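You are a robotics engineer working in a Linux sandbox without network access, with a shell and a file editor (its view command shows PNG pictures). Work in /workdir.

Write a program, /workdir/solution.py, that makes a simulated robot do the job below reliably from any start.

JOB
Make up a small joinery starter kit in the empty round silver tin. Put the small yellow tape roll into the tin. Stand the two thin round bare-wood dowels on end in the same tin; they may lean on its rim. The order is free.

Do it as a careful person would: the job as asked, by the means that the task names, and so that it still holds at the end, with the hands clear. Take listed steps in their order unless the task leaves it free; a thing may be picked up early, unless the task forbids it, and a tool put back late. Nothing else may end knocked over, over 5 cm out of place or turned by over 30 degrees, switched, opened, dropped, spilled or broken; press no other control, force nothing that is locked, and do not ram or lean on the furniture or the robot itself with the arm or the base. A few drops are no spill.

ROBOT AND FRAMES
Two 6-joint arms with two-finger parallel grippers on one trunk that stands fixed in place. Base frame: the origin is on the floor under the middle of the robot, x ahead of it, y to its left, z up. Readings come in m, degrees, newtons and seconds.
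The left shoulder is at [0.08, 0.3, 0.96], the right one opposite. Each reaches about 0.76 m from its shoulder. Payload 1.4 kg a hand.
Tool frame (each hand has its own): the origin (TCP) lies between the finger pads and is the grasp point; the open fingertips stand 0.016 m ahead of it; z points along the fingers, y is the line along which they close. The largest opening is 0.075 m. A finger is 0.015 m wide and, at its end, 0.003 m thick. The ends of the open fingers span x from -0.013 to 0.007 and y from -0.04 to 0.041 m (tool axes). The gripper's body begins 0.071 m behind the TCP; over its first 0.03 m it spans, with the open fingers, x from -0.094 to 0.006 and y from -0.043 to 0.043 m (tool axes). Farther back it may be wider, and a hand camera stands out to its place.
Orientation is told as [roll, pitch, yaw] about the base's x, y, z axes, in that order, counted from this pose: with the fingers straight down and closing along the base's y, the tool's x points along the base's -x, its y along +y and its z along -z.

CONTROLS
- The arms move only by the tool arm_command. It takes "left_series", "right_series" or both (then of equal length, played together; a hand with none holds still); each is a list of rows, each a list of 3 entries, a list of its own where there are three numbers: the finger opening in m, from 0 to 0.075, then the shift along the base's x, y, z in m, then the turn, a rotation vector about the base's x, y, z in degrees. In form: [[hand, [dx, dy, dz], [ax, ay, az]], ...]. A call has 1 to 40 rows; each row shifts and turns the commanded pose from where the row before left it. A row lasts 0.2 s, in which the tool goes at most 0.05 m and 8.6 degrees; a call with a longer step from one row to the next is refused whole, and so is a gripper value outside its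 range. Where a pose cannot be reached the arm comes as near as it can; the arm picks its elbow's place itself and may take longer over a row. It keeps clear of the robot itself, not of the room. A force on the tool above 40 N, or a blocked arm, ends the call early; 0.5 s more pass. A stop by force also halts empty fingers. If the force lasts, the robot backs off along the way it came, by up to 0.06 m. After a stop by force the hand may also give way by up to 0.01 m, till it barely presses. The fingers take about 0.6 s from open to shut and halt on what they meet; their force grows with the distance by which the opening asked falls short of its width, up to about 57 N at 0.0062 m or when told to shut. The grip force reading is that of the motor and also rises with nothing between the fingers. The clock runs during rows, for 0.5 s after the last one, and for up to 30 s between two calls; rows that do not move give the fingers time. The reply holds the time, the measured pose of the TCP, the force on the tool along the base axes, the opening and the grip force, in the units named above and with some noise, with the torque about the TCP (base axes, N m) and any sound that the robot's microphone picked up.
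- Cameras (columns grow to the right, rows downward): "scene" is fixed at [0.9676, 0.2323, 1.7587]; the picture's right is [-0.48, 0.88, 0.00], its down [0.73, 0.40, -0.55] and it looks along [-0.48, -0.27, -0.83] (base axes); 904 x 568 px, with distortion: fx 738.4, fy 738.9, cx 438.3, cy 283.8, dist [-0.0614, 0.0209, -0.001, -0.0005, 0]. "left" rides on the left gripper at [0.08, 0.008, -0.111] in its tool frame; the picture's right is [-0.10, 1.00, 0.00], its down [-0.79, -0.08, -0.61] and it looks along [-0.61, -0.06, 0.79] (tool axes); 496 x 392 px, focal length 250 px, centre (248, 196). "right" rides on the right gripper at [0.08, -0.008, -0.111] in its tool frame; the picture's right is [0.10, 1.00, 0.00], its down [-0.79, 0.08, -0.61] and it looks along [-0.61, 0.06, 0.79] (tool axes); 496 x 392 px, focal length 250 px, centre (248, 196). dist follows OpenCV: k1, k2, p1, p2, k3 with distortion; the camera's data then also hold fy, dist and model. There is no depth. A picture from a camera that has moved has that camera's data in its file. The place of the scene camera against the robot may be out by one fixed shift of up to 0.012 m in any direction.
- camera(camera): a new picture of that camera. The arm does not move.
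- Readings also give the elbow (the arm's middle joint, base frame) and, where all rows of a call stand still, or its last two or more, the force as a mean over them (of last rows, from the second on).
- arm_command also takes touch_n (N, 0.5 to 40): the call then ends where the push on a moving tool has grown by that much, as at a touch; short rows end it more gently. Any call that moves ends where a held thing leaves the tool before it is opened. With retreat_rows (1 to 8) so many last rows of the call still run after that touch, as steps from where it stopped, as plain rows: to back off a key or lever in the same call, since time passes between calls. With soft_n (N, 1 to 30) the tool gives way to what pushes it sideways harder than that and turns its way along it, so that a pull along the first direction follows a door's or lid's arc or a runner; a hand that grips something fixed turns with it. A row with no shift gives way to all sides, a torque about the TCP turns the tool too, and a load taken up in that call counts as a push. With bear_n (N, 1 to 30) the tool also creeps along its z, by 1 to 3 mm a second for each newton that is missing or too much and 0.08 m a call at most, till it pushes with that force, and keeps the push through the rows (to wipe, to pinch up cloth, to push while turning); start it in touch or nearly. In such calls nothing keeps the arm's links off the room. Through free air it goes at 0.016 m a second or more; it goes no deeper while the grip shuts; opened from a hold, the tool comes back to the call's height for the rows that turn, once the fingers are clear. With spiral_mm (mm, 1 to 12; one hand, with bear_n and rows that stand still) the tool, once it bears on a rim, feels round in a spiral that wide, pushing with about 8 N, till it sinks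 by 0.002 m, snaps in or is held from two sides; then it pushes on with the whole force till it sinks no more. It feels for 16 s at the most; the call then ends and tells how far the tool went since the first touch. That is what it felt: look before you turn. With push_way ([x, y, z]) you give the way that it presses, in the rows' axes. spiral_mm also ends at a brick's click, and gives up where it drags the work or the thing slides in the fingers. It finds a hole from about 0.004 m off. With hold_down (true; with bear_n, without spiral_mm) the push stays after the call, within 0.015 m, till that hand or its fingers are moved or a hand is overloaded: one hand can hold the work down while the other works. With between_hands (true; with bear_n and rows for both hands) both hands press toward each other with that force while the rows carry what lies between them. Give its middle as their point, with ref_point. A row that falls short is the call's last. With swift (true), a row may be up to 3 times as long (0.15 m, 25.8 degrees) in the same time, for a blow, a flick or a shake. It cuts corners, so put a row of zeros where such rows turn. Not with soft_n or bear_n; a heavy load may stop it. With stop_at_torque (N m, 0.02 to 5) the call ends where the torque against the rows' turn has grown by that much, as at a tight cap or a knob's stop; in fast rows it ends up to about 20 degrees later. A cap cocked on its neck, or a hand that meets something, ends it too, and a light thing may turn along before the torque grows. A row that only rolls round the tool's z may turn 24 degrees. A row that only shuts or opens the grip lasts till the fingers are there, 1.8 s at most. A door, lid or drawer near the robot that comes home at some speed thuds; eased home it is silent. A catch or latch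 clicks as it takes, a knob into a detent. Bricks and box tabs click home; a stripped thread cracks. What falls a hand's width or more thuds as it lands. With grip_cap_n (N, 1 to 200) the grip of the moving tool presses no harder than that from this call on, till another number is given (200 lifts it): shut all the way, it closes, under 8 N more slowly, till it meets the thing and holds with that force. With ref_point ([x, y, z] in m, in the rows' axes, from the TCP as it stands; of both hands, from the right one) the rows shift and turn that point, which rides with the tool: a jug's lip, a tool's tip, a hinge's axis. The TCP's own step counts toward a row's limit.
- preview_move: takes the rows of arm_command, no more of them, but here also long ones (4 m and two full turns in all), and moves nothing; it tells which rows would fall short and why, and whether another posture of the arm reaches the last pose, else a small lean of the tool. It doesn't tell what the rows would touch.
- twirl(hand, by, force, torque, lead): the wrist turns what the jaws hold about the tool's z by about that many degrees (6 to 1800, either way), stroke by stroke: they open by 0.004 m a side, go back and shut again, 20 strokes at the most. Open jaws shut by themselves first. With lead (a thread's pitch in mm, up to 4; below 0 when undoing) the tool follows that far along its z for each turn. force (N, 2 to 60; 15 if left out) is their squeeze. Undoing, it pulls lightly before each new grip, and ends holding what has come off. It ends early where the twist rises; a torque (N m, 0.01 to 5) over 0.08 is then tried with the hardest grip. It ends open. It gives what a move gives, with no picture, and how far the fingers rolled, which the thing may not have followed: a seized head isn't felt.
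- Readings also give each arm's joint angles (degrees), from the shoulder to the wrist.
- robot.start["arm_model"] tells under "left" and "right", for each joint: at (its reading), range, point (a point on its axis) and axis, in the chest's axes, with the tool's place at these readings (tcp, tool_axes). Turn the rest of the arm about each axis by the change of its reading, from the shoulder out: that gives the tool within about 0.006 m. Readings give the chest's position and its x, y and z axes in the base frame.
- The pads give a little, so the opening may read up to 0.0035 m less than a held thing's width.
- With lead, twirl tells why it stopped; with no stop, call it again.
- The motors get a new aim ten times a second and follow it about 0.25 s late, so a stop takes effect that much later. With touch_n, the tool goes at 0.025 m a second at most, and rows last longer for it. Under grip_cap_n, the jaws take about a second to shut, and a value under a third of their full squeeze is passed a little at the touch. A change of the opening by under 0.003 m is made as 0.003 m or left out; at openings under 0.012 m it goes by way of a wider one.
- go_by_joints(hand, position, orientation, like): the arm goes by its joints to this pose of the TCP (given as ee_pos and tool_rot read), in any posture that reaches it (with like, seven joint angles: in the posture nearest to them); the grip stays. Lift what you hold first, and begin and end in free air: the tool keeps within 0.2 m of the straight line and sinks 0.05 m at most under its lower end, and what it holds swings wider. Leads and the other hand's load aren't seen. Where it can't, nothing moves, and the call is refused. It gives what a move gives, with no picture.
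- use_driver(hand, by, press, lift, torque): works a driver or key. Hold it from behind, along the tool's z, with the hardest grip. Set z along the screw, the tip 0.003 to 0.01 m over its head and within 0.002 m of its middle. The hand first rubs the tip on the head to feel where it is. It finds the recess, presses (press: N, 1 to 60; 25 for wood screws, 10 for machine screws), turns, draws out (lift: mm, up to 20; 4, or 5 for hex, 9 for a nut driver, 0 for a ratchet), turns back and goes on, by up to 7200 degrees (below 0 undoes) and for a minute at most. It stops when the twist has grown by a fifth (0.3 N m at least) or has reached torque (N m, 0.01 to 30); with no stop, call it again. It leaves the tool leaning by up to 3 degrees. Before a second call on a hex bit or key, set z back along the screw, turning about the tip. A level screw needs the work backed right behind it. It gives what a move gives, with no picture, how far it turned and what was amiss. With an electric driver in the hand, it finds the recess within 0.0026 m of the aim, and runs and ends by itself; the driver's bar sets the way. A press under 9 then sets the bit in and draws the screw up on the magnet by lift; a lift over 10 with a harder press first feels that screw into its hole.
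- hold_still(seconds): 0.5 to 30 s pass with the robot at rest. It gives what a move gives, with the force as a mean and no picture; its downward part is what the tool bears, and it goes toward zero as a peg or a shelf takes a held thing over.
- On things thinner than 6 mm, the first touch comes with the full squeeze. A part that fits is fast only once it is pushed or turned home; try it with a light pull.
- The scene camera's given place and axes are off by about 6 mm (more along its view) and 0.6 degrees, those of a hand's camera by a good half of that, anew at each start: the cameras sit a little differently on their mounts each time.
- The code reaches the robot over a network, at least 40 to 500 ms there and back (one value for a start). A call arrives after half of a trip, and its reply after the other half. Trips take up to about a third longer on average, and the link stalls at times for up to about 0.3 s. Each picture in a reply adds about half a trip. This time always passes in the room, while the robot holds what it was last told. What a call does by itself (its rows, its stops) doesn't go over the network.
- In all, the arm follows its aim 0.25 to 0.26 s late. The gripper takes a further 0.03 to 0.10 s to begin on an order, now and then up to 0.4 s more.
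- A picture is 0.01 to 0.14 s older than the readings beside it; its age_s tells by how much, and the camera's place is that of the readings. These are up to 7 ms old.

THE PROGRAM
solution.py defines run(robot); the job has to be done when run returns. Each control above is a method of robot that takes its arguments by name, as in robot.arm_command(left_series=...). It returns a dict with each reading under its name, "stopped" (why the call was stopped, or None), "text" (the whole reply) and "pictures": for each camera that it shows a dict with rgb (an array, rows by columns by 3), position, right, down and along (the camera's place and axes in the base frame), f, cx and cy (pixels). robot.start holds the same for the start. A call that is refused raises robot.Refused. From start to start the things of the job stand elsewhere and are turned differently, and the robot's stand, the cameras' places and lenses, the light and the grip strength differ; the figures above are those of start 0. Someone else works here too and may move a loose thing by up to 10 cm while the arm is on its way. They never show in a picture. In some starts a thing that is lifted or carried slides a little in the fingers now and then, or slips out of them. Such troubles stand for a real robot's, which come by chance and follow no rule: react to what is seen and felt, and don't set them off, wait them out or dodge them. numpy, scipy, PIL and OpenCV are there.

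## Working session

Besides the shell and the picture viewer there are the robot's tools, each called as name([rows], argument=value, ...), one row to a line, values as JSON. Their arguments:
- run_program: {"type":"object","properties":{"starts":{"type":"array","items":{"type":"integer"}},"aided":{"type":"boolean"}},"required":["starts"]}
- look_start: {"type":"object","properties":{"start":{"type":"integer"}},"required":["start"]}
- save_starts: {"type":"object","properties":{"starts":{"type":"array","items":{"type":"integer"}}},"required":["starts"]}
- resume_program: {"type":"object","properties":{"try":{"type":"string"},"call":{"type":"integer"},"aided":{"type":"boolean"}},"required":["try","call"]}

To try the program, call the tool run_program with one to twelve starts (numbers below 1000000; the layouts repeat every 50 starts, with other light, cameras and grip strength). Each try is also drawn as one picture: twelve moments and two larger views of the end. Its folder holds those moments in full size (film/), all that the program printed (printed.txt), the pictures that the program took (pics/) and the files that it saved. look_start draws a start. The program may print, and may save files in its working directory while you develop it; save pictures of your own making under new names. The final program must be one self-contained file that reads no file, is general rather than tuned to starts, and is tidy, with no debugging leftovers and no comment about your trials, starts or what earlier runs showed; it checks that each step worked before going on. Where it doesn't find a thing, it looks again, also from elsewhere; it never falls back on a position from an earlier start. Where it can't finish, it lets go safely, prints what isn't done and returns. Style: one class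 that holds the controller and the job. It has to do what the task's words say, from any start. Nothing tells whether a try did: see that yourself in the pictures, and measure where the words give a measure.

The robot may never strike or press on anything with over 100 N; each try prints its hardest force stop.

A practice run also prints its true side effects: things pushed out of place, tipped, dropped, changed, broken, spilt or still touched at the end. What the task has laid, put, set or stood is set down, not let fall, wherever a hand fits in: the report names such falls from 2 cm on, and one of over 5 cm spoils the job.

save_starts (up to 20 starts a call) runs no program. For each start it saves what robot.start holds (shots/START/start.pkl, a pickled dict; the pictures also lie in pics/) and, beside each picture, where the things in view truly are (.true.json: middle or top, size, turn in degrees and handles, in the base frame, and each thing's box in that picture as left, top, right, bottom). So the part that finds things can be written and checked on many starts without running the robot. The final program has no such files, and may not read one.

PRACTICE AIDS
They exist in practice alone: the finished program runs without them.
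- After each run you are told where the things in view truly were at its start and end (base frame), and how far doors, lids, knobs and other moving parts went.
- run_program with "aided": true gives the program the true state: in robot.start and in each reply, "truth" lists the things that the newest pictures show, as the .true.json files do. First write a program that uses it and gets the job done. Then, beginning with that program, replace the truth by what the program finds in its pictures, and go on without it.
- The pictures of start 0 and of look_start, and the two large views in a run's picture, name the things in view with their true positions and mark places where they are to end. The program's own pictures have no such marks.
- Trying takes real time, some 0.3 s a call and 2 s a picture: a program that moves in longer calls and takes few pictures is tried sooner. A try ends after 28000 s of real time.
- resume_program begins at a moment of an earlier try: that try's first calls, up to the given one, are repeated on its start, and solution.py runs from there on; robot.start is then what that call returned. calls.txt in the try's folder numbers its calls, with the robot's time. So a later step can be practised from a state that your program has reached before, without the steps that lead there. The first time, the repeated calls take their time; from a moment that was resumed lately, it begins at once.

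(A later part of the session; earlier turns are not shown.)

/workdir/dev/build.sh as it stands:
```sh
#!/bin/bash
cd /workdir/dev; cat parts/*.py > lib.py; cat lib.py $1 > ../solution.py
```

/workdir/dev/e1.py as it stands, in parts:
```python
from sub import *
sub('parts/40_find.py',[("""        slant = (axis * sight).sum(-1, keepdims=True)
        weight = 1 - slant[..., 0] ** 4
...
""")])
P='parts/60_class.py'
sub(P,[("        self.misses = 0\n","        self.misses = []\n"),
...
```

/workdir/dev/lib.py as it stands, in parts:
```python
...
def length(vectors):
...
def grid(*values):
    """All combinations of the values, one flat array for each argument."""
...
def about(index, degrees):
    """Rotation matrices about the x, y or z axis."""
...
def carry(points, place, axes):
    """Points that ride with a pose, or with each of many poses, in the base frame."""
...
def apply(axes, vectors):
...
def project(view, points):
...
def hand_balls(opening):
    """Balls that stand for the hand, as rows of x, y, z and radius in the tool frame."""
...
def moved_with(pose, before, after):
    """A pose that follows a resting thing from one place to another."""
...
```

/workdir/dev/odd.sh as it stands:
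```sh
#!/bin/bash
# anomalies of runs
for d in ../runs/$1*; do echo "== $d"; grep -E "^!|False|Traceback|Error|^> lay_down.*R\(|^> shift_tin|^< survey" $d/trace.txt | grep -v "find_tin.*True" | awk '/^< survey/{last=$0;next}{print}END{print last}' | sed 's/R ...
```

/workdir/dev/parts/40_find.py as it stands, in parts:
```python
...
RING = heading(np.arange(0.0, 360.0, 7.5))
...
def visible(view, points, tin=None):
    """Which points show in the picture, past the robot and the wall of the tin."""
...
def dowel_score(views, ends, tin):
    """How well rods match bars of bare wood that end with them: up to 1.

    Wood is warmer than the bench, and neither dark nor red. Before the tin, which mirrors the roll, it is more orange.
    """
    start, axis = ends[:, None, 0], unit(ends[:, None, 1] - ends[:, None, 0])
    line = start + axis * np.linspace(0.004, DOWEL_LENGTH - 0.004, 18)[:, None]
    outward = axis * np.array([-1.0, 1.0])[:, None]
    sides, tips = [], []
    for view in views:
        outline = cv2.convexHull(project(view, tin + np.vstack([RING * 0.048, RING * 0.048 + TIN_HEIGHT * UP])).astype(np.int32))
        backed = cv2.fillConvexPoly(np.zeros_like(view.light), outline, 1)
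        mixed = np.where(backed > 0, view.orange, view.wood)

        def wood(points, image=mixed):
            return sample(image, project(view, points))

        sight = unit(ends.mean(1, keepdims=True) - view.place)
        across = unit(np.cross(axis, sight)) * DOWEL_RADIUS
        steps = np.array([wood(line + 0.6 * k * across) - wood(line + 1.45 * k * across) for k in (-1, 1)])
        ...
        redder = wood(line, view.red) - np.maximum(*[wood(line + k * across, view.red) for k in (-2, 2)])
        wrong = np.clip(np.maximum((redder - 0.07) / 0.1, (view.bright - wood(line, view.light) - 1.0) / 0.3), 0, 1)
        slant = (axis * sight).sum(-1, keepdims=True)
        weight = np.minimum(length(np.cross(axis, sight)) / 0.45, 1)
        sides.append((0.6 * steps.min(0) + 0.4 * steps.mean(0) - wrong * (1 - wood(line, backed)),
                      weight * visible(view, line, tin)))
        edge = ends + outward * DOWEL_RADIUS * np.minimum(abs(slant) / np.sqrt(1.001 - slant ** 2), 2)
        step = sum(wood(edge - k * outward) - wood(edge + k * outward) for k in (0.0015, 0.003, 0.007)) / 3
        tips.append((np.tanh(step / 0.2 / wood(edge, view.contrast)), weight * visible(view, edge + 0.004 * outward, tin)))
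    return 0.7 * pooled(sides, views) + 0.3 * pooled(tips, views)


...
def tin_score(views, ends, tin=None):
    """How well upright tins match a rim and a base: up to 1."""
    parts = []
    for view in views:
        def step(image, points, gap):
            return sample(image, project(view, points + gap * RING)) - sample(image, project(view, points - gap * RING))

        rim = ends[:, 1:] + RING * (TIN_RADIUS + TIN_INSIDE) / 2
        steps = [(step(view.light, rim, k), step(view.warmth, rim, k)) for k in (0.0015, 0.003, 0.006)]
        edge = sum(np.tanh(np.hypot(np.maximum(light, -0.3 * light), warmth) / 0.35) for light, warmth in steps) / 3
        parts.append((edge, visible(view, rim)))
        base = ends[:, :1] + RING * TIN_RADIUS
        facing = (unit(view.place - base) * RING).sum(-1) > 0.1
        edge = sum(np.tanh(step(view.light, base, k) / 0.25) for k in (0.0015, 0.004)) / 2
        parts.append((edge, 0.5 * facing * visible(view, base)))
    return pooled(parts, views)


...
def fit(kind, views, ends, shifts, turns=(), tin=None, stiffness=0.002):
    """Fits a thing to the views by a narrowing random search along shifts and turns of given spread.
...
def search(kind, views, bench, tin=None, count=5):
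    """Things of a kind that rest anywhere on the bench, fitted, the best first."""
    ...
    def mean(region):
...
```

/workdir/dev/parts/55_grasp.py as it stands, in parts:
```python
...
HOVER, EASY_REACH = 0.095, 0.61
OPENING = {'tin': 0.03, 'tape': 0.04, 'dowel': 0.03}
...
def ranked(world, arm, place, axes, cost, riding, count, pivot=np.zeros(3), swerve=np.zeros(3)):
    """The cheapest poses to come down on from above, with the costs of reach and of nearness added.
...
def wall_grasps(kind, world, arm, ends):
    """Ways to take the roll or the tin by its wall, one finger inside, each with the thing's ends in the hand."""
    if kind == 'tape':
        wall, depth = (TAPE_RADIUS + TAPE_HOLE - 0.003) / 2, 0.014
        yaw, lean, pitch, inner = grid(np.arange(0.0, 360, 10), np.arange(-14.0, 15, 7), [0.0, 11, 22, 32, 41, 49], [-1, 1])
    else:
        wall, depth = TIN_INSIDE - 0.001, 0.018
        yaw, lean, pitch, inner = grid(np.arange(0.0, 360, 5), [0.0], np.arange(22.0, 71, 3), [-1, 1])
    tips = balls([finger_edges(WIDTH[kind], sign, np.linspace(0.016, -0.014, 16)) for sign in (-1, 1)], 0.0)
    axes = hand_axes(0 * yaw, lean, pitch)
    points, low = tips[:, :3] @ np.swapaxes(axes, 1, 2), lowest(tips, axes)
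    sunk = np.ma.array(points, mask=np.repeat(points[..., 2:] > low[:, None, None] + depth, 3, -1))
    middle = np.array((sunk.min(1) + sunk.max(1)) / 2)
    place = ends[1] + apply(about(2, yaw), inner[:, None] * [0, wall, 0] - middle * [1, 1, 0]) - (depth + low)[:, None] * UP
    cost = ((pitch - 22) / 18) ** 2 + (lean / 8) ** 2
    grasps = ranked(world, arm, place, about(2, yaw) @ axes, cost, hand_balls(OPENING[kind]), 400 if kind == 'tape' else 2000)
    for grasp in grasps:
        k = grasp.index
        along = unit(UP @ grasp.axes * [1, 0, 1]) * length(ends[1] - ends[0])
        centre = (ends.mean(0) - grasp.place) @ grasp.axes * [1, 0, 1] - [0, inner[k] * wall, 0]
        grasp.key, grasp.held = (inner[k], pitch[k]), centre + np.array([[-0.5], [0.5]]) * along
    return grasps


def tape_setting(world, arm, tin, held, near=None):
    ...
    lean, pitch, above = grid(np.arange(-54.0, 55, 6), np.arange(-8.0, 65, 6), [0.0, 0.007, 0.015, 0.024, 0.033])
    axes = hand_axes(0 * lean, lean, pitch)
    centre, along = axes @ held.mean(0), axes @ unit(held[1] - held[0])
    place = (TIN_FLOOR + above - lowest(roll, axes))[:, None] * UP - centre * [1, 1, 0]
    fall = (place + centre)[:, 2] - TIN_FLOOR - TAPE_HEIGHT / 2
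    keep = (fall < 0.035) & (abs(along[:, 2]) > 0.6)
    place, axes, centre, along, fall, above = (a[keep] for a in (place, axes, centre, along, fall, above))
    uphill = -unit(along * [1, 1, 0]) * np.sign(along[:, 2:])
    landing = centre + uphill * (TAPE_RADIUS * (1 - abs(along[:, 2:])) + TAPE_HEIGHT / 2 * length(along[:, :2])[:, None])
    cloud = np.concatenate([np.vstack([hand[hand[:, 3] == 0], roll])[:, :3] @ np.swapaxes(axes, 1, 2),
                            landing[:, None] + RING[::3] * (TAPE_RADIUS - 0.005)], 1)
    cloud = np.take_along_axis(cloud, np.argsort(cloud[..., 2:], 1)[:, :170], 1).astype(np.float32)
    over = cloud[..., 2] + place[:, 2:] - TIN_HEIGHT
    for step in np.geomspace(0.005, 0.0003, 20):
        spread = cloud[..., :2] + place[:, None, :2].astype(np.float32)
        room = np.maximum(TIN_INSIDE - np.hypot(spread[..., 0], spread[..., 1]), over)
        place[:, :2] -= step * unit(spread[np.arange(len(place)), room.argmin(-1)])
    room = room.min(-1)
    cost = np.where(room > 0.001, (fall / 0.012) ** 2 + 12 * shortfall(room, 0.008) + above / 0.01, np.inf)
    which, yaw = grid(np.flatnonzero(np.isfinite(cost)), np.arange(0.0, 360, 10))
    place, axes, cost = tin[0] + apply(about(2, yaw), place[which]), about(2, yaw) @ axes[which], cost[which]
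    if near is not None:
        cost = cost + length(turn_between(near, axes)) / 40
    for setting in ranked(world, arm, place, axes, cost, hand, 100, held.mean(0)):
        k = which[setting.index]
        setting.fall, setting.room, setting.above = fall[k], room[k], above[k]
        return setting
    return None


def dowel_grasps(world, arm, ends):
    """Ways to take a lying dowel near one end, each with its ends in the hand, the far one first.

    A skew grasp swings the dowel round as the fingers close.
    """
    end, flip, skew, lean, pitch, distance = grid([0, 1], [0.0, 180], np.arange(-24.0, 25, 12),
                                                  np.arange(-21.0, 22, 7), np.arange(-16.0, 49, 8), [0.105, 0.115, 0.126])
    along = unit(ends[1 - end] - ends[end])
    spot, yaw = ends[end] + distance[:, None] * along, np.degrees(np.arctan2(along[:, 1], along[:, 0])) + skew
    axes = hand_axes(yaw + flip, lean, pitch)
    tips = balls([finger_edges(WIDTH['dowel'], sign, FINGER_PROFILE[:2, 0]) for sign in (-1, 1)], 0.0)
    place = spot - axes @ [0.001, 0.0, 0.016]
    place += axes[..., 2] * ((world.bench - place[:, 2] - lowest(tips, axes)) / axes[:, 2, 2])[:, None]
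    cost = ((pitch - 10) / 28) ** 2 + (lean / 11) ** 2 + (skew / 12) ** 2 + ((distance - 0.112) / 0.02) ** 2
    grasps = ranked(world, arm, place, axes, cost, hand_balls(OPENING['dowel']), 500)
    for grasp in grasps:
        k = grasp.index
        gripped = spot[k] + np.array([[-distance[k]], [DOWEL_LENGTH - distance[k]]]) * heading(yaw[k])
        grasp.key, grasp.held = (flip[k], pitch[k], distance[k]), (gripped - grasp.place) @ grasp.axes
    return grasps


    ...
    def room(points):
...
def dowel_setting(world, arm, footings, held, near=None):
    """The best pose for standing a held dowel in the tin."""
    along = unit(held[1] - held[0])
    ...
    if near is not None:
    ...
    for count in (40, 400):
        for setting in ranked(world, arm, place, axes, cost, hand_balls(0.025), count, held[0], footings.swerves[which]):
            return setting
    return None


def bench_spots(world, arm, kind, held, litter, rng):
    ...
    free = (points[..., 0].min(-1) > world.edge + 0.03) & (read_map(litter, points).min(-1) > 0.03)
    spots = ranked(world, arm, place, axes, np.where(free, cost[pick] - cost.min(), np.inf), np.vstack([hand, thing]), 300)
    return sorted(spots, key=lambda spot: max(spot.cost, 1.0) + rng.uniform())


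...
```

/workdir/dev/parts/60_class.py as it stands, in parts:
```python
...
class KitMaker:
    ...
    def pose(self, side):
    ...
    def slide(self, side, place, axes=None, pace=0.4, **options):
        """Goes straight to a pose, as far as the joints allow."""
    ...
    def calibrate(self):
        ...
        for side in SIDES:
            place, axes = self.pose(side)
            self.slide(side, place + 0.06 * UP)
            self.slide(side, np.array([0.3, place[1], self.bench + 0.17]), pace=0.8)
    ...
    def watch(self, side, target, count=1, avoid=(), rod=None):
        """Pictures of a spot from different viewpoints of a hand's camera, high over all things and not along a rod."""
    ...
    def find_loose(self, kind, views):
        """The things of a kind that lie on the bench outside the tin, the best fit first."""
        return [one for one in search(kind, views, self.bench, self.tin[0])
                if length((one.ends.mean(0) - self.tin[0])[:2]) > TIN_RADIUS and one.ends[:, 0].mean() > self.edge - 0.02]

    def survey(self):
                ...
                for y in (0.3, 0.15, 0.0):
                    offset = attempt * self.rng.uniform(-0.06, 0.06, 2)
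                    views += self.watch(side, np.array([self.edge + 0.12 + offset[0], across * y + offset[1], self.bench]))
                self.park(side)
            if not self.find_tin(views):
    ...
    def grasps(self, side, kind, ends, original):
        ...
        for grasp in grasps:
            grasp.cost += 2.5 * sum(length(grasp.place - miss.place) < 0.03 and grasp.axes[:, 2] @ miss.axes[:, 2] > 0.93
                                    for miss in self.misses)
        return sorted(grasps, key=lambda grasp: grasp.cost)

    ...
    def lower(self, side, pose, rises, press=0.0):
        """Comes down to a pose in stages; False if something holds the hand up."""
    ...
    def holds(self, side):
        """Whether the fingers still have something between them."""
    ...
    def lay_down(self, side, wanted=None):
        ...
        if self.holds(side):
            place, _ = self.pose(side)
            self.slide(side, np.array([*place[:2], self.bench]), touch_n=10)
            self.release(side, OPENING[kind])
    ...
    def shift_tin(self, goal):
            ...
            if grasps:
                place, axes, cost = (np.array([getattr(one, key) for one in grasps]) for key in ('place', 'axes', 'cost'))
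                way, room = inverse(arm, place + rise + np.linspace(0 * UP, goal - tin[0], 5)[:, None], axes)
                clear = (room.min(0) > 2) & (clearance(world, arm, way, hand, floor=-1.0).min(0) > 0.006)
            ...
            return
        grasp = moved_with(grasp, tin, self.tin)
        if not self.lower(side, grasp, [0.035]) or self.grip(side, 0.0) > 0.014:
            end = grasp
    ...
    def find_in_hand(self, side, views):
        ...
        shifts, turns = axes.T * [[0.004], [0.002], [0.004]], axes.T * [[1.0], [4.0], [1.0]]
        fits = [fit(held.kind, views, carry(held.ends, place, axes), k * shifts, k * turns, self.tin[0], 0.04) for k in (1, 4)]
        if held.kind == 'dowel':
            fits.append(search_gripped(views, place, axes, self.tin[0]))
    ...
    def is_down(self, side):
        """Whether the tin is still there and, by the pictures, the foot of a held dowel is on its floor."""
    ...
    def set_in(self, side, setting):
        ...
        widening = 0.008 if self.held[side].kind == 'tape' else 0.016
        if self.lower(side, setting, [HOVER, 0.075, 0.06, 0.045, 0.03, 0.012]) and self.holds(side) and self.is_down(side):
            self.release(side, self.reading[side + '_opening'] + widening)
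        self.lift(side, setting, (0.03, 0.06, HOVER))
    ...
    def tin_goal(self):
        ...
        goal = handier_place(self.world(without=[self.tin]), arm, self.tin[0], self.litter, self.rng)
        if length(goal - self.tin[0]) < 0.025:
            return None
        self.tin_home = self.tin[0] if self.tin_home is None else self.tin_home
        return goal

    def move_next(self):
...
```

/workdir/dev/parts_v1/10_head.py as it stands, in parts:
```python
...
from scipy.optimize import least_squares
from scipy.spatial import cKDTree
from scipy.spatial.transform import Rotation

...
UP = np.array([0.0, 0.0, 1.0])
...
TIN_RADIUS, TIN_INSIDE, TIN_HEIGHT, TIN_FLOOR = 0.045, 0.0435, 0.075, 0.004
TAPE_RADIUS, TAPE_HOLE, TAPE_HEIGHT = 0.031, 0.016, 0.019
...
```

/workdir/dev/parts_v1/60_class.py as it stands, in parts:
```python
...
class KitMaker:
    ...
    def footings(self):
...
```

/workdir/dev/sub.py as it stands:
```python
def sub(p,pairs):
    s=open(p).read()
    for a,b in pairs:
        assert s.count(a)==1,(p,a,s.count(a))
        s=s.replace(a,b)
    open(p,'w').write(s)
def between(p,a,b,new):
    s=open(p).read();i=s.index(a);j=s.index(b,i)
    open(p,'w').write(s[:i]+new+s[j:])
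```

```bash
cd /workdir/dev; python3 - <<'E'
from sub import *
sub('parts/10_head.py',[("from scipy.spatial import cKDTree\n","")])
sub('parts/40_find.py',[
('''    sides, tips = [], []
    for view in views:
        outline = cv2.convexHull(project(view, tin + np.vstack([RING * 0.048, RING * 0.048 + TIN_HEIGHT * UP])).astype(np.int32))
''','''    drum = tin + np.vstack([RING * 0.048, RING * 0.048 + TIN_HEIGHT * UP])
    sides, tips = [], []
    for view in views:
        outline = cv2.convexHull(project(view, drum).astype(np.int32))
'''),
('''        tips.append((np.tanh(step / 0.2 / wood(edge, view.contrast)), weight * visible(view, edge + 0.004 * outward, tin)))
''','''        tips.append((np.tanh(step / 0.2 / wood(edge, view.contrast)),
                     weight * visible(view, edge + 0.004 * outward, tin)))
'''),
('''    Wood is warmer than the bench, and neither dark nor red. Before the tin, which mirrors the roll, it is more orange.
''','''    Wood is warmer than the bench, and neither dark nor red.
    In front of the tin, which mirrors the roll, it is the more orange of the two.
'''),
('''        parts.append((edge, visible(view, rim)))''','''        parts.append((edge, visible(view, rim, tin)))'''),
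('''0.5 * facing * visible(view, base)))''','''0.5 * facing * visible(view, base, tin)))'''),
])
sub('parts/55_grasp.py',[
('''        wall, depth = (TAPE_RADIUS + TAPE_HOLE - 0.003) / 2, 0.014
        yaw, lean, pitch, inner = grid(np.arange(0.0, 360, 10), np.arange(-14.0, 15, 7), [0.0, 11, 22, 32, 41, 49], [-1, 1])
    else:
        wall, depth = TIN_INSIDE - 0.001, 0.018
        yaw, lean, pitch, inner = grid(np.arange(0.0, 360, 5), [0.0], np.arange(22.0, 71, 3), [-1, 1])
''','''        wall, depth, count = (TAPE_RADIUS + TAPE_HOLE - 0.003) / 2, 0.014, 400
        angles = np.arange(0.0, 360, 10), np.arange(-14.0, 15, 7), [0.0, 11, 22, 32, 41, 49]
    else:
        wall, depth, count = TIN_INSIDE - 0.001, 0.018, 2000
        angles = np.arange(0.0, 360, 5), [0.0], np.arange(22.0, 71, 3)
    yaw, lean, pitch, inner = grid(*angles, [-1, 1])
'''),
('''    place = ends[1] + apply(about(2, yaw), inner[:, None] * [0, wall, 0] - middle * [1, 1, 0]) - (depth + low)[:, None] * UP
''','''    aside = apply(about(2, yaw), inner[:, None] * [0, wall, 0] - middle * [1, 1, 0])
    place = ends[1] + aside - (depth + low)[:, None] * UP
'''),
("hand_balls(OPENING[kind]), 400 if kind == 'tape' else 2000)","hand_balls(OPENING[kind]), count)"),
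('''    landing = centre + uphill * (TAPE_RADIUS * (1 - abs(along[:, 2:])) + TAPE_HEIGHT / 2 * length(along[:, :2])[:, None])
''','''    topple = TAPE_RADIUS * (1 - abs(along[:, 2])) + TAPE_HEIGHT / 2 * length(along[:, :2])
    landing = centre + uphill * topple[:, None]
'''),
('''    for setting in ranked(world, arm, place, axes, cost, hand, 100, held.mean(0)):
        k = which[setting.index]
        setting.fall, setting.room, setting.above = fall[k], room[k], above[k]
        return setting
    return None
''','''    settings = ranked(world, arm, place, axes, cost, hand, 100, held.mean(0))
    return settings[0] if settings else None
'''),
('''    end, flip, skew, lean, pitch, distance = grid([0, 1], [0.0, 180], np.arange(-24.0, 25, 12),
                                                  np.arange(-21.0, 22, 7), np.arange(-16.0, 49, 8), [0.105, 0.115, 0.126])
''','''    end, flip, skew, lean, pitch, distance = grid([0, 1], [0.0, 180], np.arange(-24.0, 25, 12), np.arange(-21.0, 22, 7),
                                                  np.arange(-16.0, 49, 8), [0.105, 0.115, 0.126])
'''),
('''        for setting in ranked(world, arm, place, axes, cost, hand_balls(0.025), count, held[0], footings.swerves[which]):
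            return setting
''','''        settings = ranked(world, arm, place, axes, cost, hand_balls(0.025), count, held[0], footings.swerves[which])
        if settings:
            return settings[0]
'''),
('''    spots = ranked(world, arm, place, axes, np.where(free, cost[pick] - cost.min(), np.inf), np.vstack([hand, thing]), 300)
''','''    cost = np.where(free, cost[pick] - cost.min(), np.inf)
    spots = ranked(world, arm, place, axes, cost, np.vstack([hand, thing]), 300)
'''),
])
sub('parts/60_class.py',[
('''        return [one for one in search(kind, views, self.bench, self.tin[0])
                if length((one.ends.mean(0) - self.tin[0])[:2]) > TIN_RADIUS and one.ends[:, 0].mean() > self.edge - 0.02]
''','''        return [one for one in search(kind, views, self.bench, self.tin[0]) for middle in [one.ends.mean(0)]
                if length((middle - self.tin[0])[:2]) > TIN_RADIUS and middle[0] > self.edge - 0.02]
'''),
('''                    offset = attempt * self.rng.uniform(-0.06, 0.06, 2)
                    views += self.watch(side, np.array([self.edge + 0.12 + offset[0], across * y + offset[1], self.bench]))
''','''                    spot = [self.edge + 0.12, across * y] + attempt * self.rng.uniform(-0.06, 0.06, 2)
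                    views += self.watch(side, np.append(spot, self.bench))
'''),
('''            grasp.cost += 2.5 * sum(length(grasp.place - miss.place) < 0.03 and grasp.axes[:, 2] @ miss.axes[:, 2] > 0.93
                                    for miss in self.misses)
''','''            for miss in self.misses:
                if length(grasp.place - miss.place) < 0.03 and grasp.axes[:, 2] @ miss.axes[:, 2] > 0.93:
                    grasp.cost += 2.5
'''),
('''                place, axes, cost = (np.array([getattr(one, key) for one in grasps]) for key in ('place', 'axes', 'cost'))
''','''                place, axes, cost = map(np.array, zip(*[(one.place, one.axes, one.cost) for one in grasps]))
'''),
('''        fits = [fit(held.kind, views, carry(held.ends, place, axes), k * shifts, k * turns, self.tin[0], 0.04) for k in (1, 4)]
''','''        ends = carry(held.ends, place, axes)
        fits = [fit(held.kind, views, ends, k * shifts, k * turns, self.tin[0], 0.04) for k in (1, 4)]
'''),
('''        if self.lower(side, setting, [HOVER, 0.075, 0.06, 0.045, 0.03, 0.012]) and self.holds(side) and self.is_down(side):
''','''        lowered = self.lower(side, setting, [HOVER, 0.075, 0.06, 0.045, 0.03, 0.012])
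        if lowered and self.holds(side) and self.is_down(side):
'''),
('''            place, axes = self.pose(side)
            self.slide(side, place + 0.06 * UP)''','''            place, _ = self.pose(side)
            self.slide(side, place + 0.06 * UP)'''),
])
E
grep -n "search('tin'\|fit_resting('tin'" parts/*.py; awk 'length>120 {print FILENAME":"FNR": "$0}' parts/*.py; ./build.sh dev_run.py; python3 -c "import lib"
```

```text
parts/60_class.py:247:        near = None if self.tin is None else fit_resting('tin', views, self.tin, 0.004)
parts/60_class.py:248:        found = [near] if near and near.found else search('tin', views, self.bench)
```

```bash
cd /workdir/dev; python3 - <<'E'
from sub import *
sub('parts/60_class.py',[
('''        if length(goal - self.tin[0]) < 0.025:
            return None
        self.tin_home = self.tin[0] if self.tin_home is None else self.tin_home
        return goal
''','''        return goal if length(goal - self.tin[0]) > 0.025 else None
'''),
('''        grasp = moved_with(grasp, tin, self.tin)
''','''        if self.tin_home is None:
            self.tin_home = self.tin[0]
        grasp = moved_with(grasp, tin, self.tin)
'''),
])
E
./build.sh dev_run.py; python3 -c "import lib"
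```

```text
(no output)
```

run_program(starts=[53,55,105,51,52,54,57,58], aided=true)

```text
start 53: the program ran to its end; ended at 1100 s after 390 calls; force stops 0; side effects: none; picture: runs/015_start53/film.png
truly, at the start (base frame, m): insulating tape middle [0.563, -0.224, 0.889], turned 142.0 degrees; scrap tin middle [0.699, -0.124, 0.918], turned 147.0 degrees; beech dowel middle [0.614, 0.187, 0.885], turned 142.0 degrees; beech dowel middle [0.682, 0.005, 0.885], turned 14.0 degrees; pencil middle [0.595, -0.45, 0.884], turned -90.0 degrees; blast gate middle [0.569, 0.53, 0.64], slid to 0.0 (shut 0.0, open 0.07)
truly, at the end (base frame, m): insulating tape middle [0.7, -0.115, 0.893], turned -117.0 degrees; scrap tin middle [0.698, -0.121, 0.918], turned 150.0 degrees; beech dowel middle [0.69, -0.087, 0.95], turned 116.0 degrees; beech dowel middle [0.681, -0.141, 0.942], turned 43.0 degrees
truly, parts that move: blast gate slides from 0 (shut) to 70 (open) mm: 0 at the start, 0 to 0 on the way, 0 at the end; meter switch slides from 0 (shut) to 12 (open) mm: 0 at the start, 0 to 0 on the way, 0 at the end
cpu 88 in True standing 2

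start 55: the program ran to its end; ended at 1004 s after 343 calls; force stops 0; side effects: none; picture: runs/015_start55/film.png
truly, at the start (base frame, m): insulating tape middle [0.656, -0.206, 0.889], turned 154.0 degrees; scrap tin middle [0.625, 0.004, 0.918], turned -7.0 degrees; beech dowel middle [0.645, 0.232, 0.885], turned -13.0 degrees; beech dowel middle [0.515, 0.072, 0.885], turned 104.0 degrees; pencil middle [0.545, -0.4, 0.884], turned -90.0 degrees; blast gate middle [0.519, 0.58, 0.64], slid to 0.0 (shut 0.0, open 0.07); moisture meter middle [0.795, -0.356, 0.893], turned -90.0 degrees
truly, at the end (base frame, m): insulating tape middle [0.629, 0.011, 0.893], turned -123.0 degrees; scrap tin middle [0.624, 0.008, 0.918], turned -8.0 degrees; beech dowel middle [0.602, 0.024, 0.943], turned -33.0 degrees; beech dowel middle [0.621, -0.025, 0.945], turned -37.0 degrees; pencil middle [0.545, -0.4, 0.884], turned -90.0 degrees
truly, parts that move: blast gate slides from 0 (shut) to 70 (open) mm: 0 at the start, 0 to 0 on the way, 0 at the end; meter switch slides from 0 (shut) to 12 (open) mm: 0 at the start, 0 to 0 on the way, 0 at the end
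cpu 78 in True standing 2

start 105: the program ran to its end; ended at 959 s after 356 calls; force stops 0; side effects: none; picture: runs/015_start105/film.png
truly, at the start (base frame, m): insulating tape middle [0.656, -0.206, 0.889], turned 154.0 degrees; scrap tin middle [0.625, 0.004, 0.918], turned -7.0 degrees; beech dowel middle [0.645, 0.232, 0.885], turned -13.0 degrees; beech dowel middle [0.515, 0.072, 0.885], turned 104.0 degrees; pencil middle [0.545, -0.4, 0.884], turned -90.0 degrees; blast gate middle [0.519, 0.58, 0.64], slid to 0.0 (shut 0.0, open 0.07); meter switch middle [0.795, -0.309, 0.91], slid to 0.0 (shut 0.0, open 0.012); moisture meter middle [0.795, -0.356, 0.893], turned -90.0 degrees
truly, at the end (base frame, m): insulating tape middle [0.628, 0.008, 0.893], turned -166.0 degrees; scrap tin middle [0.629, 0.005, 0.918], turned -3.0 degrees; beech dowel middle [0.596, 0.01, 0.949], turned -18.0 degrees; beech dowel middle [0.657, 0.002, 0.943], turned 164.0 degrees; pencil middle [0.545, -0.4, 0.884], turned -90.0 degrees
truly, parts that move: blast gate slides from 0 (shut) to 70 (open) mm: 0 at the start, 0 to 0 on the way, 0 at the end; meter switch slides from 0 (shut) to 12 (open) mm: 0 at the start, 0 to 0 on the way, 0 at the end
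cpu 85 in True standing 2

start 51: the program ran to its end; ended at 796 s after 289 calls; force stops 0; side effects: none; picture: runs/015_start51/film.png
truly, at the start (base frame, m): insulating tape middle [0.565, -0.138, 0.889], turned 79.0 degrees; scrap tin middle [0.47, -0.008, 0.918], turned 61.0 degrees; beech dowel middle [0.586, 0.274, 0.885], turned 68.0 degrees; beech dowel middle [0.401, 0.177, 0.885], turned 72.0 degrees; pencil middle [0.445, -0.4, 0.884], turned -90.0 degrees; blast gate middle [0.419, 0.58, 0.64], slid to 0.0 (shut 0.0, open 0.07)
truly, at the end (base frame, m): insulating tape middle [0.473, -0.003, 0.893], turned 97.0 degrees; scrap tin middle [0.469, -0.009, 0.918], turned 61.0 degrees; beech dowel middle [0.438, -0.005, 0.943], turned -61.0 degrees; beech dowel middle [0.495, -0.019, 0.944], turned 146.0 degrees; pencil middle [0.445, -0.4, 0.884], turned -90.0 degrees
truly, parts that move: blast gate slides from 0 (shut) to 70 (open) mm: 0 at the start, 0 to 0 on the way, 0 at the end; fence lock turns from 0 (shut) to 90 (open) degrees: 0 at the start, 0 to 0 on the way, 0 at the end; sander fence slides from 0 (shut) to 60 (open) mm: 0 at the start, 0 to 0 on the way, 0 at the end; sanding disc turns from 0 (shut) to 360 (open) degrees: 0 at the start, 0 to 0 on the way, 0 at the end; meter switch slides from 0 (shut) to 12 (open) mm: 0 at the start, 0 to 0 on the way, 0 at the end
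cpu 71 in True standing 2

start 52: the program ran to its end; ended at 687 s after 263 calls; force stops 0; side effects: none; picture: runs/015_start52/film.png
truly, at the start (base frame, m): insulating tape middle [0.537, -0.302, 0.889], turned -8.0 degrees; scrap tin middle [0.528, -0.119, 0.918], turned 16.0 degrees; beech dowel middle [0.404, 0.238, 0.885], turned 114.0 degrees; beech dowel middle [0.563, 0.184, 0.885], turned -78.0 degrees; pencil middle [0.445, -0.4, 0.884], turned -90.0 degrees; blast gate middle [0.419, 0.58, 0.64], slid to 0.0 (shut 0.0, open 0.07); meter switch middle [0.695, -0.309, 0.91], slid to 0.0 (shut 0.0, open 0.012); moisture meter middle [0.695, -0.356, 0.893], turned -90.0 degrees
truly, at the end (base frame, m): insulating tape middle [0.528, -0.123, 0.893], turned 99.0 degrees; scrap tin middle [0.528, -0.119, 0.918], turned 16.0 degrees; beech dowel middle [0.554, -0.13, 0.944], turned 164.0 degrees; beech dowel middle [0.563, -0.115, 0.949], turned 126.0 degrees; pencil middle [0.445, -0.4, 0.884], turned -90.0 degrees
truly, parts that move: blast gate slides from 0 (shut) to 70 (open) mm: 0 at the start, 0 to 0 on the way, 0 at the end; meter switch slides from 0 (shut) to 12 (open) mm: 0 at the start, 0 to 0 on the way, 0 at the end; sanding disc turns from 0 (shut) to 360 (open) degrees: 0 at the start, 0 to 0 on the way, 0 at the end; sander switch turns from -22 (shut) to 22 (open) degrees: -22 at the start, -22 to -22 on the way, -22 at the end
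cpu 64 in True standing 2

start 54: the program ran to its end; ended at 757 s after 265 calls; force stops 0; side effects: none; picture: runs/015_start54/film.png
truly, at the start (base frame, m): insulating tape middle [0.441, -0.258, 0.889], turned 63.0 degrees; scrap tin middle [0.439, 0.025, 0.918], turned 131.0 degrees; beech dowel middle [0.585, 0.272, 0.885], turned -62.0 degrees; beech dowel middle [0.595, 0.056, 0.885], turned 72.0 degrees; pencil middle [0.445, -0.45, 0.884], turned -90.0 degrees; blast gate middle [0.419, 0.53, 0.64], slid to 0.0 (shut 0.0, open 0.07); meter switch middle [0.695, -0.359, 0.91], slid to 0.0 (shut 0.0, open 0.012); moisture meter middle [0.695, -0.406, 0.893], turned -90.0 degrees
truly, at the end (base frame, m): insulating tape middle [0.433, 0.023, 0.893], turned 167.0 degrees; scrap tin middle [0.436, 0.022, 0.918], turned 131.0 degrees; beech dowel middle [0.413, 0.005, 0.944], turned 38.0 degrees; beech dowel middle [0.448, -0.012, 0.949], turned 49.0 degrees; pencil middle [0.445, -0.45, 0.884], turned -90.0 degrees
truly, parts that move: blast gate slides from 0 (shut) to 70 (open) mm: 0 at the start, 0 to 0 on the way, 0 at the end; meter switch slides from 0 (shut) to 12 (open) mm: 0 at the start, 0 to 0 on the way, 0 at the end; fence lock turns from 0 (shut) to 90 (open) degrees: 0 at the start, 0 to 0 on the way, 0 at the end; sanding disc turns from 0 (shut) to 360 (open) degrees: 0 at the start, 0 to 0 on the way, 0 at the end; sander switch turns from -22 (shut) to 22 (open) degrees: -22 at the start, -22 to -22 on the way, -22 at the end
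cpu 64 in True standing 2

start 57: the program ran to its end; ended at 765 s after 296 calls; force stops 0; side effects: none; picture: runs/015_start57/film.png
truly, at the start (base frame, m): insulating tape middle [0.504, -0.29, 0.889], turned 127.0 degrees; scrap tin middle [0.477, -0.112, 0.918], turned -111.0 degrees; beech dowel middle [0.435, 0.143, 0.885], turned -152.0 degrees; beech dowel middle [0.576, 0.069, 0.885], turned 125.0 degrees; pencil middle [0.445, -0.45, 0.884], turned -90.0 degrees; blast gate middle [0.419, 0.53, 0.64], slid to 0.0 (shut 0.0, open 0.07); meter switch middle [0.695, -0.359, 0.91], slid to 0.0 (shut 0.0, open 0.012); moisture meter middle [0.695, -0.406, 0.893], turned -90.0 degrees
truly, at the end (base frame, m): insulating tape middle [0.478, -0.118, 0.893], turned 172.0 degrees; scrap tin middle [0.473, -0.117, 0.918], turned -110.0 degrees; beech dowel middle [0.502, -0.122, 0.945], turned 171.0 degrees; beech dowel middle [0.438, -0.113, 0.949], turned 112.0 degrees; pencil middle [0.445, -0.45, 0.884], turned -90.0 degrees
truly, parts that move: blast gate slides from 0 (shut) to 70 (open) mm: 0 at the start, 0 to 0 on the way, 0 at the end; meter switch slides from 0 (shut) to 12 (open) mm: 0 at the start, 0 to 0 on the way, 0 at the end; fence lock turns from 0 (shut) to 90 (open) degrees: 0 at the start, 0 to 0 on the way, 0 at the end; sanding disc turns from 0 (shut) to 360 (open) degrees: 0 at the start, 0 to 0 on the way, 0 at the end; sander fence slides from 0 (shut) to 60 (open) mm: 0 at the start, 0 to 0 on the way, 0 at the end
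cpu 72 in True standing 2

start 58: the program ran to its end; ended at 681 s after 257 calls; force stops 0; side effects: none; picture: runs/015_start58/film.png
truly, at the start (base frame, m): insulating tape middle [0.424, -0.08, 0.889], turned 113.0 degrees; scrap tin middle [0.471, 0.112, 0.918], turned 12.0 degrees; beech dowel middle [0.55, 0.367, 0.885], turned -48.0 degrees; beech dowel middle [0.61, 0.106, 0.885], turned -74.0 degrees; pencil middle [0.445, -0.35, 0.884], turned -90.0 degrees; blast gate middle [0.419, 0.63, 0.64], slid to 0.0 (shut 0.0, open 0.07)
truly, at the end (base frame, m): insulating tape middle [0.471, 0.115, 0.893], turned -149.0 degrees; scrap tin middle [0.471, 0.112, 0.918], turned 12.0 degrees; beech dowel middle [0.471, 0.141, 0.945], turned -92.0 degrees; beech dowel middle [0.435, 0.106, 0.95], turned -54.0 degrees; pencil middle [0.445, -0.35, 0.884], turned -90.0 degrees
truly, parts that move: blast gate slides from 0 (shut) to 70 (open) mm: 0 at the start, 0 to 0 on the way, 0 at the end; meter switch slides from 0 (shut) to 12 (open) mm: 0 at the start, 0 to 0 on the way, 0 at the end; fence lock turns from 0 (shut) to 90 (open) degrees: 0 at the start, 0 to 0 on the way, 0 at the end; sander fence slides from 0 (shut) to 60 (open) mm: 0 at the start, 0 to 0 on the way, 0 at the end
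cpu 62 in True standing 2
```

```bash
cd /workdir/dev; ./odd.sh 015 150 | head -70; grep -h "< survey" ../runs/015*/trace.txt | grep -o "standing.*" | grep "), (" | cut -c1-90
```

```text
== ../runs/015_start105
> shift_tin #92 [0.571,-0.093,0.887]
> shift_tin #185 [0.615,0.003,0.887]
< survey #356 tin [0.619,0.004,0.887] tape [] in [1.4, 6.8, 4.0] lying [] standing [([2.8, 0.6, 5.6], 28), ([-13.9, 14.7, 6.4], 38)] cpu 8
== ../runs/015_start51
< find_tin #81 False cpu 0.4
< take #85 False cpu 0.6
< survey #289 tin [0.474,-0.009,0.88] tape [] in [7.4, 7.0, 4.0] lying [] standing [([-12.5, -35.1, 7.5], 37), ([-28.1, 12.7, 4.8], 45)] cpu 8
== ../runs/015_start52
< survey #263 tin [0.523,-0.114,0.881] tape [] in [2.2, -3.8, 4.0] lying [] standing [([-8.6, 0.7, 3.2], 33), ([17.4, 30.8, 5.0], 27)] cpu 8
== ../runs/015_start53
> shift_tin #80 [0.588,-0.108,0.883]
> shift_tin #177 [0.701,-0.127,0.883]
> lay_down #292 left R(1.312,swerve=[0.0,0.0,0.0])
< survey #390 tin [0.7,-0.122,0.883] tape [] in [5.6, 6.3, 4.0] lying [] standing [([18.8, 2.8, 4.7], 37), ([1.5, -1.5, 4.1], 27)] cpu 7
== ../runs/015_start54
< survey #265 tin [0.432,0.02,0.881] tape [] in [-1.0, 1.4, 4.0] lying [] standing [([7.6, 7.9, 3.4], 32), ([33.2, -8.4, 7.0], 27)] cpu 8
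== ../runs/015_start55
> shift_tin #81 [0.574,-0.092,0.888]
> shift_tin #175 [0.619,0.005,0.888]
< survey #343 tin [0.617,0.008,0.888] tape [] in [6.1, 6.9, 4.0] lying [] standing [([14.9, -9.8, 3.8], 37), ([-29.2, -0.1, 3.8], 34)] cpu 8
== ../runs/015_start57
< take #85 False cpu 0.5
< lower #241 False cpu 0.0
< survey #296 tin [0.475,-0.117,0.884] tape [] in [6.2, 0.1, 4.0] lying [] standing [([-11.0, 0.7, 7.6], 34), ([-27.0, -24.2, 4.5], 23)] cpu 8
== ../runs/015_start58
< survey #257 tin [0.482,0.111,0.88] tape [] in [3.5, 3.7, 4.0] lying [] standing [([-2.8, -10.7, 5.6], 34), ([-21.6, -28.5, 6.7], 23)] cpu 8
standing [([2.8, 0.6, 5.6], 28), ([-13.9, 14.7, 6.4], 38)] cpu 8
standing [([-12.5, -35.1, 7.5], 37), ([-28.1, 12.7, 4.8], 45)] cpu 8
standing [([-8.6, 0.7, 3.2], 33), ([17.4, 30.8, 5.0], 27)] cpu 8
standing [([18.8, 2.8, 4.7], 37), ([1.5, -1.5, 4.1], 27)] cpu 7
standing [([7.6, 7.9, 3.4], 32), ([33.2, -8.4, 7.0], 27)] cpu 8
standing [([14.9, -9.8, 3.8], 37), ([-29.2, -0.1, 3.8], 34)] cpu 8
standing [([-11.0, 0.7, 7.6], 34), ([-27.0, -24.2, 4.5], 23)] cpu 8
standing [([-2.8, -10.7, 5.6], 34), ([-21.6, -28.5, 6.7], 23)] cpu 8
```

View /workdir/runs/015_start53/film.png

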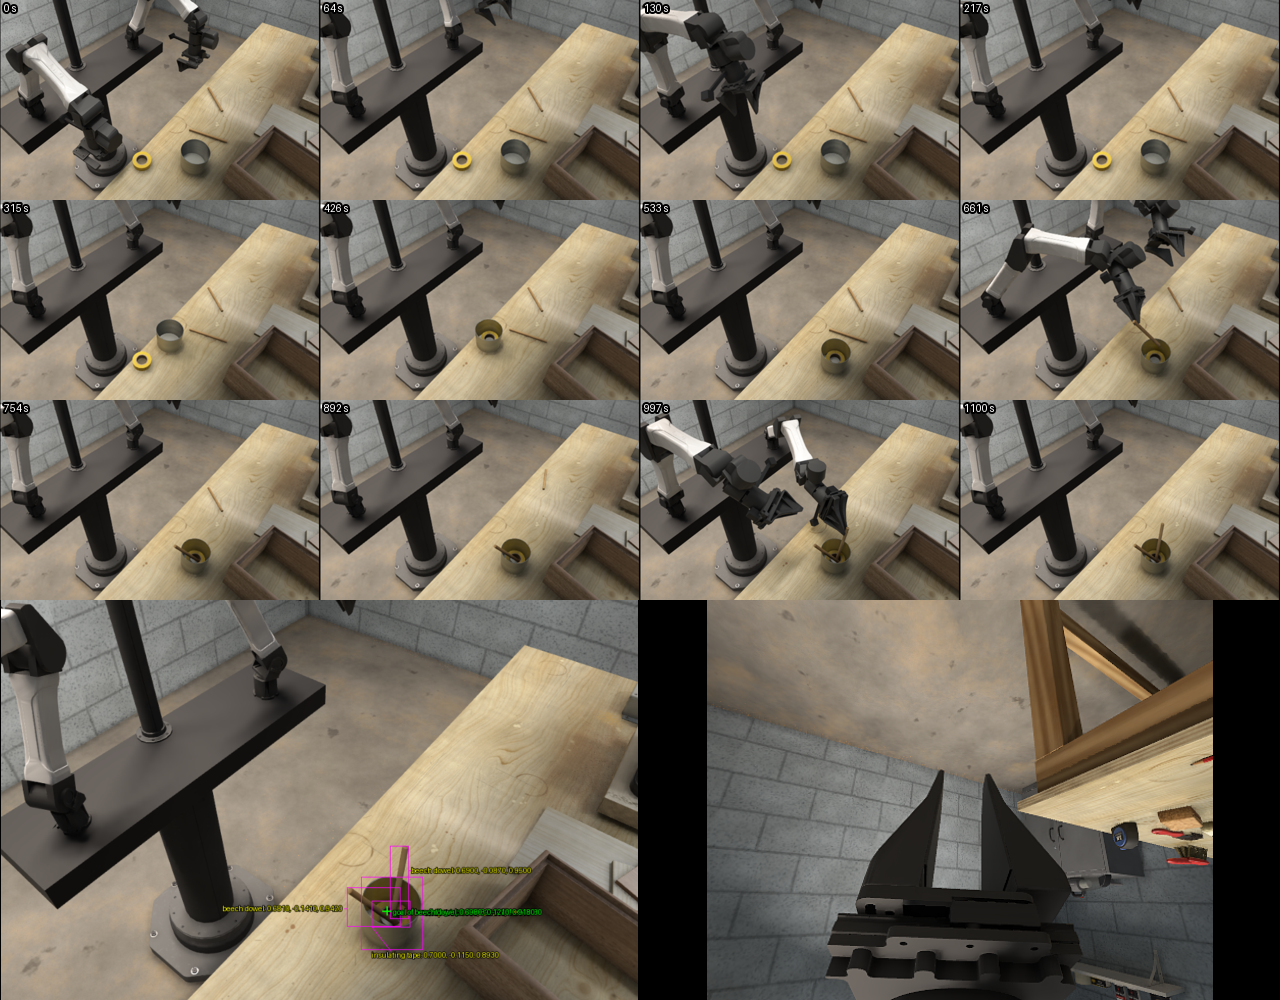

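```bash
cd /workdir/dev; ./build.sh; cd ..; cmp solution.py dev/lib.py && echo same; wc solution.py; grep -n "open(\|pickle\|print(\|truth\|^class " solution.py; python3 -c "import solution"; cp solution.py dev/final_v1.py
```

```text
same
 1598 10071 81858 solution.py
1021:class KitMaker:
1585:            print('Stopped:', error)
1590:            print('Not done: the tin is not back in its place.')
1592:            print('Not done: the tape roll is not in the tin.')
1594:            print(f'Not done: {len(self.standing)} of the 2 dowels stand in the tin.')
```

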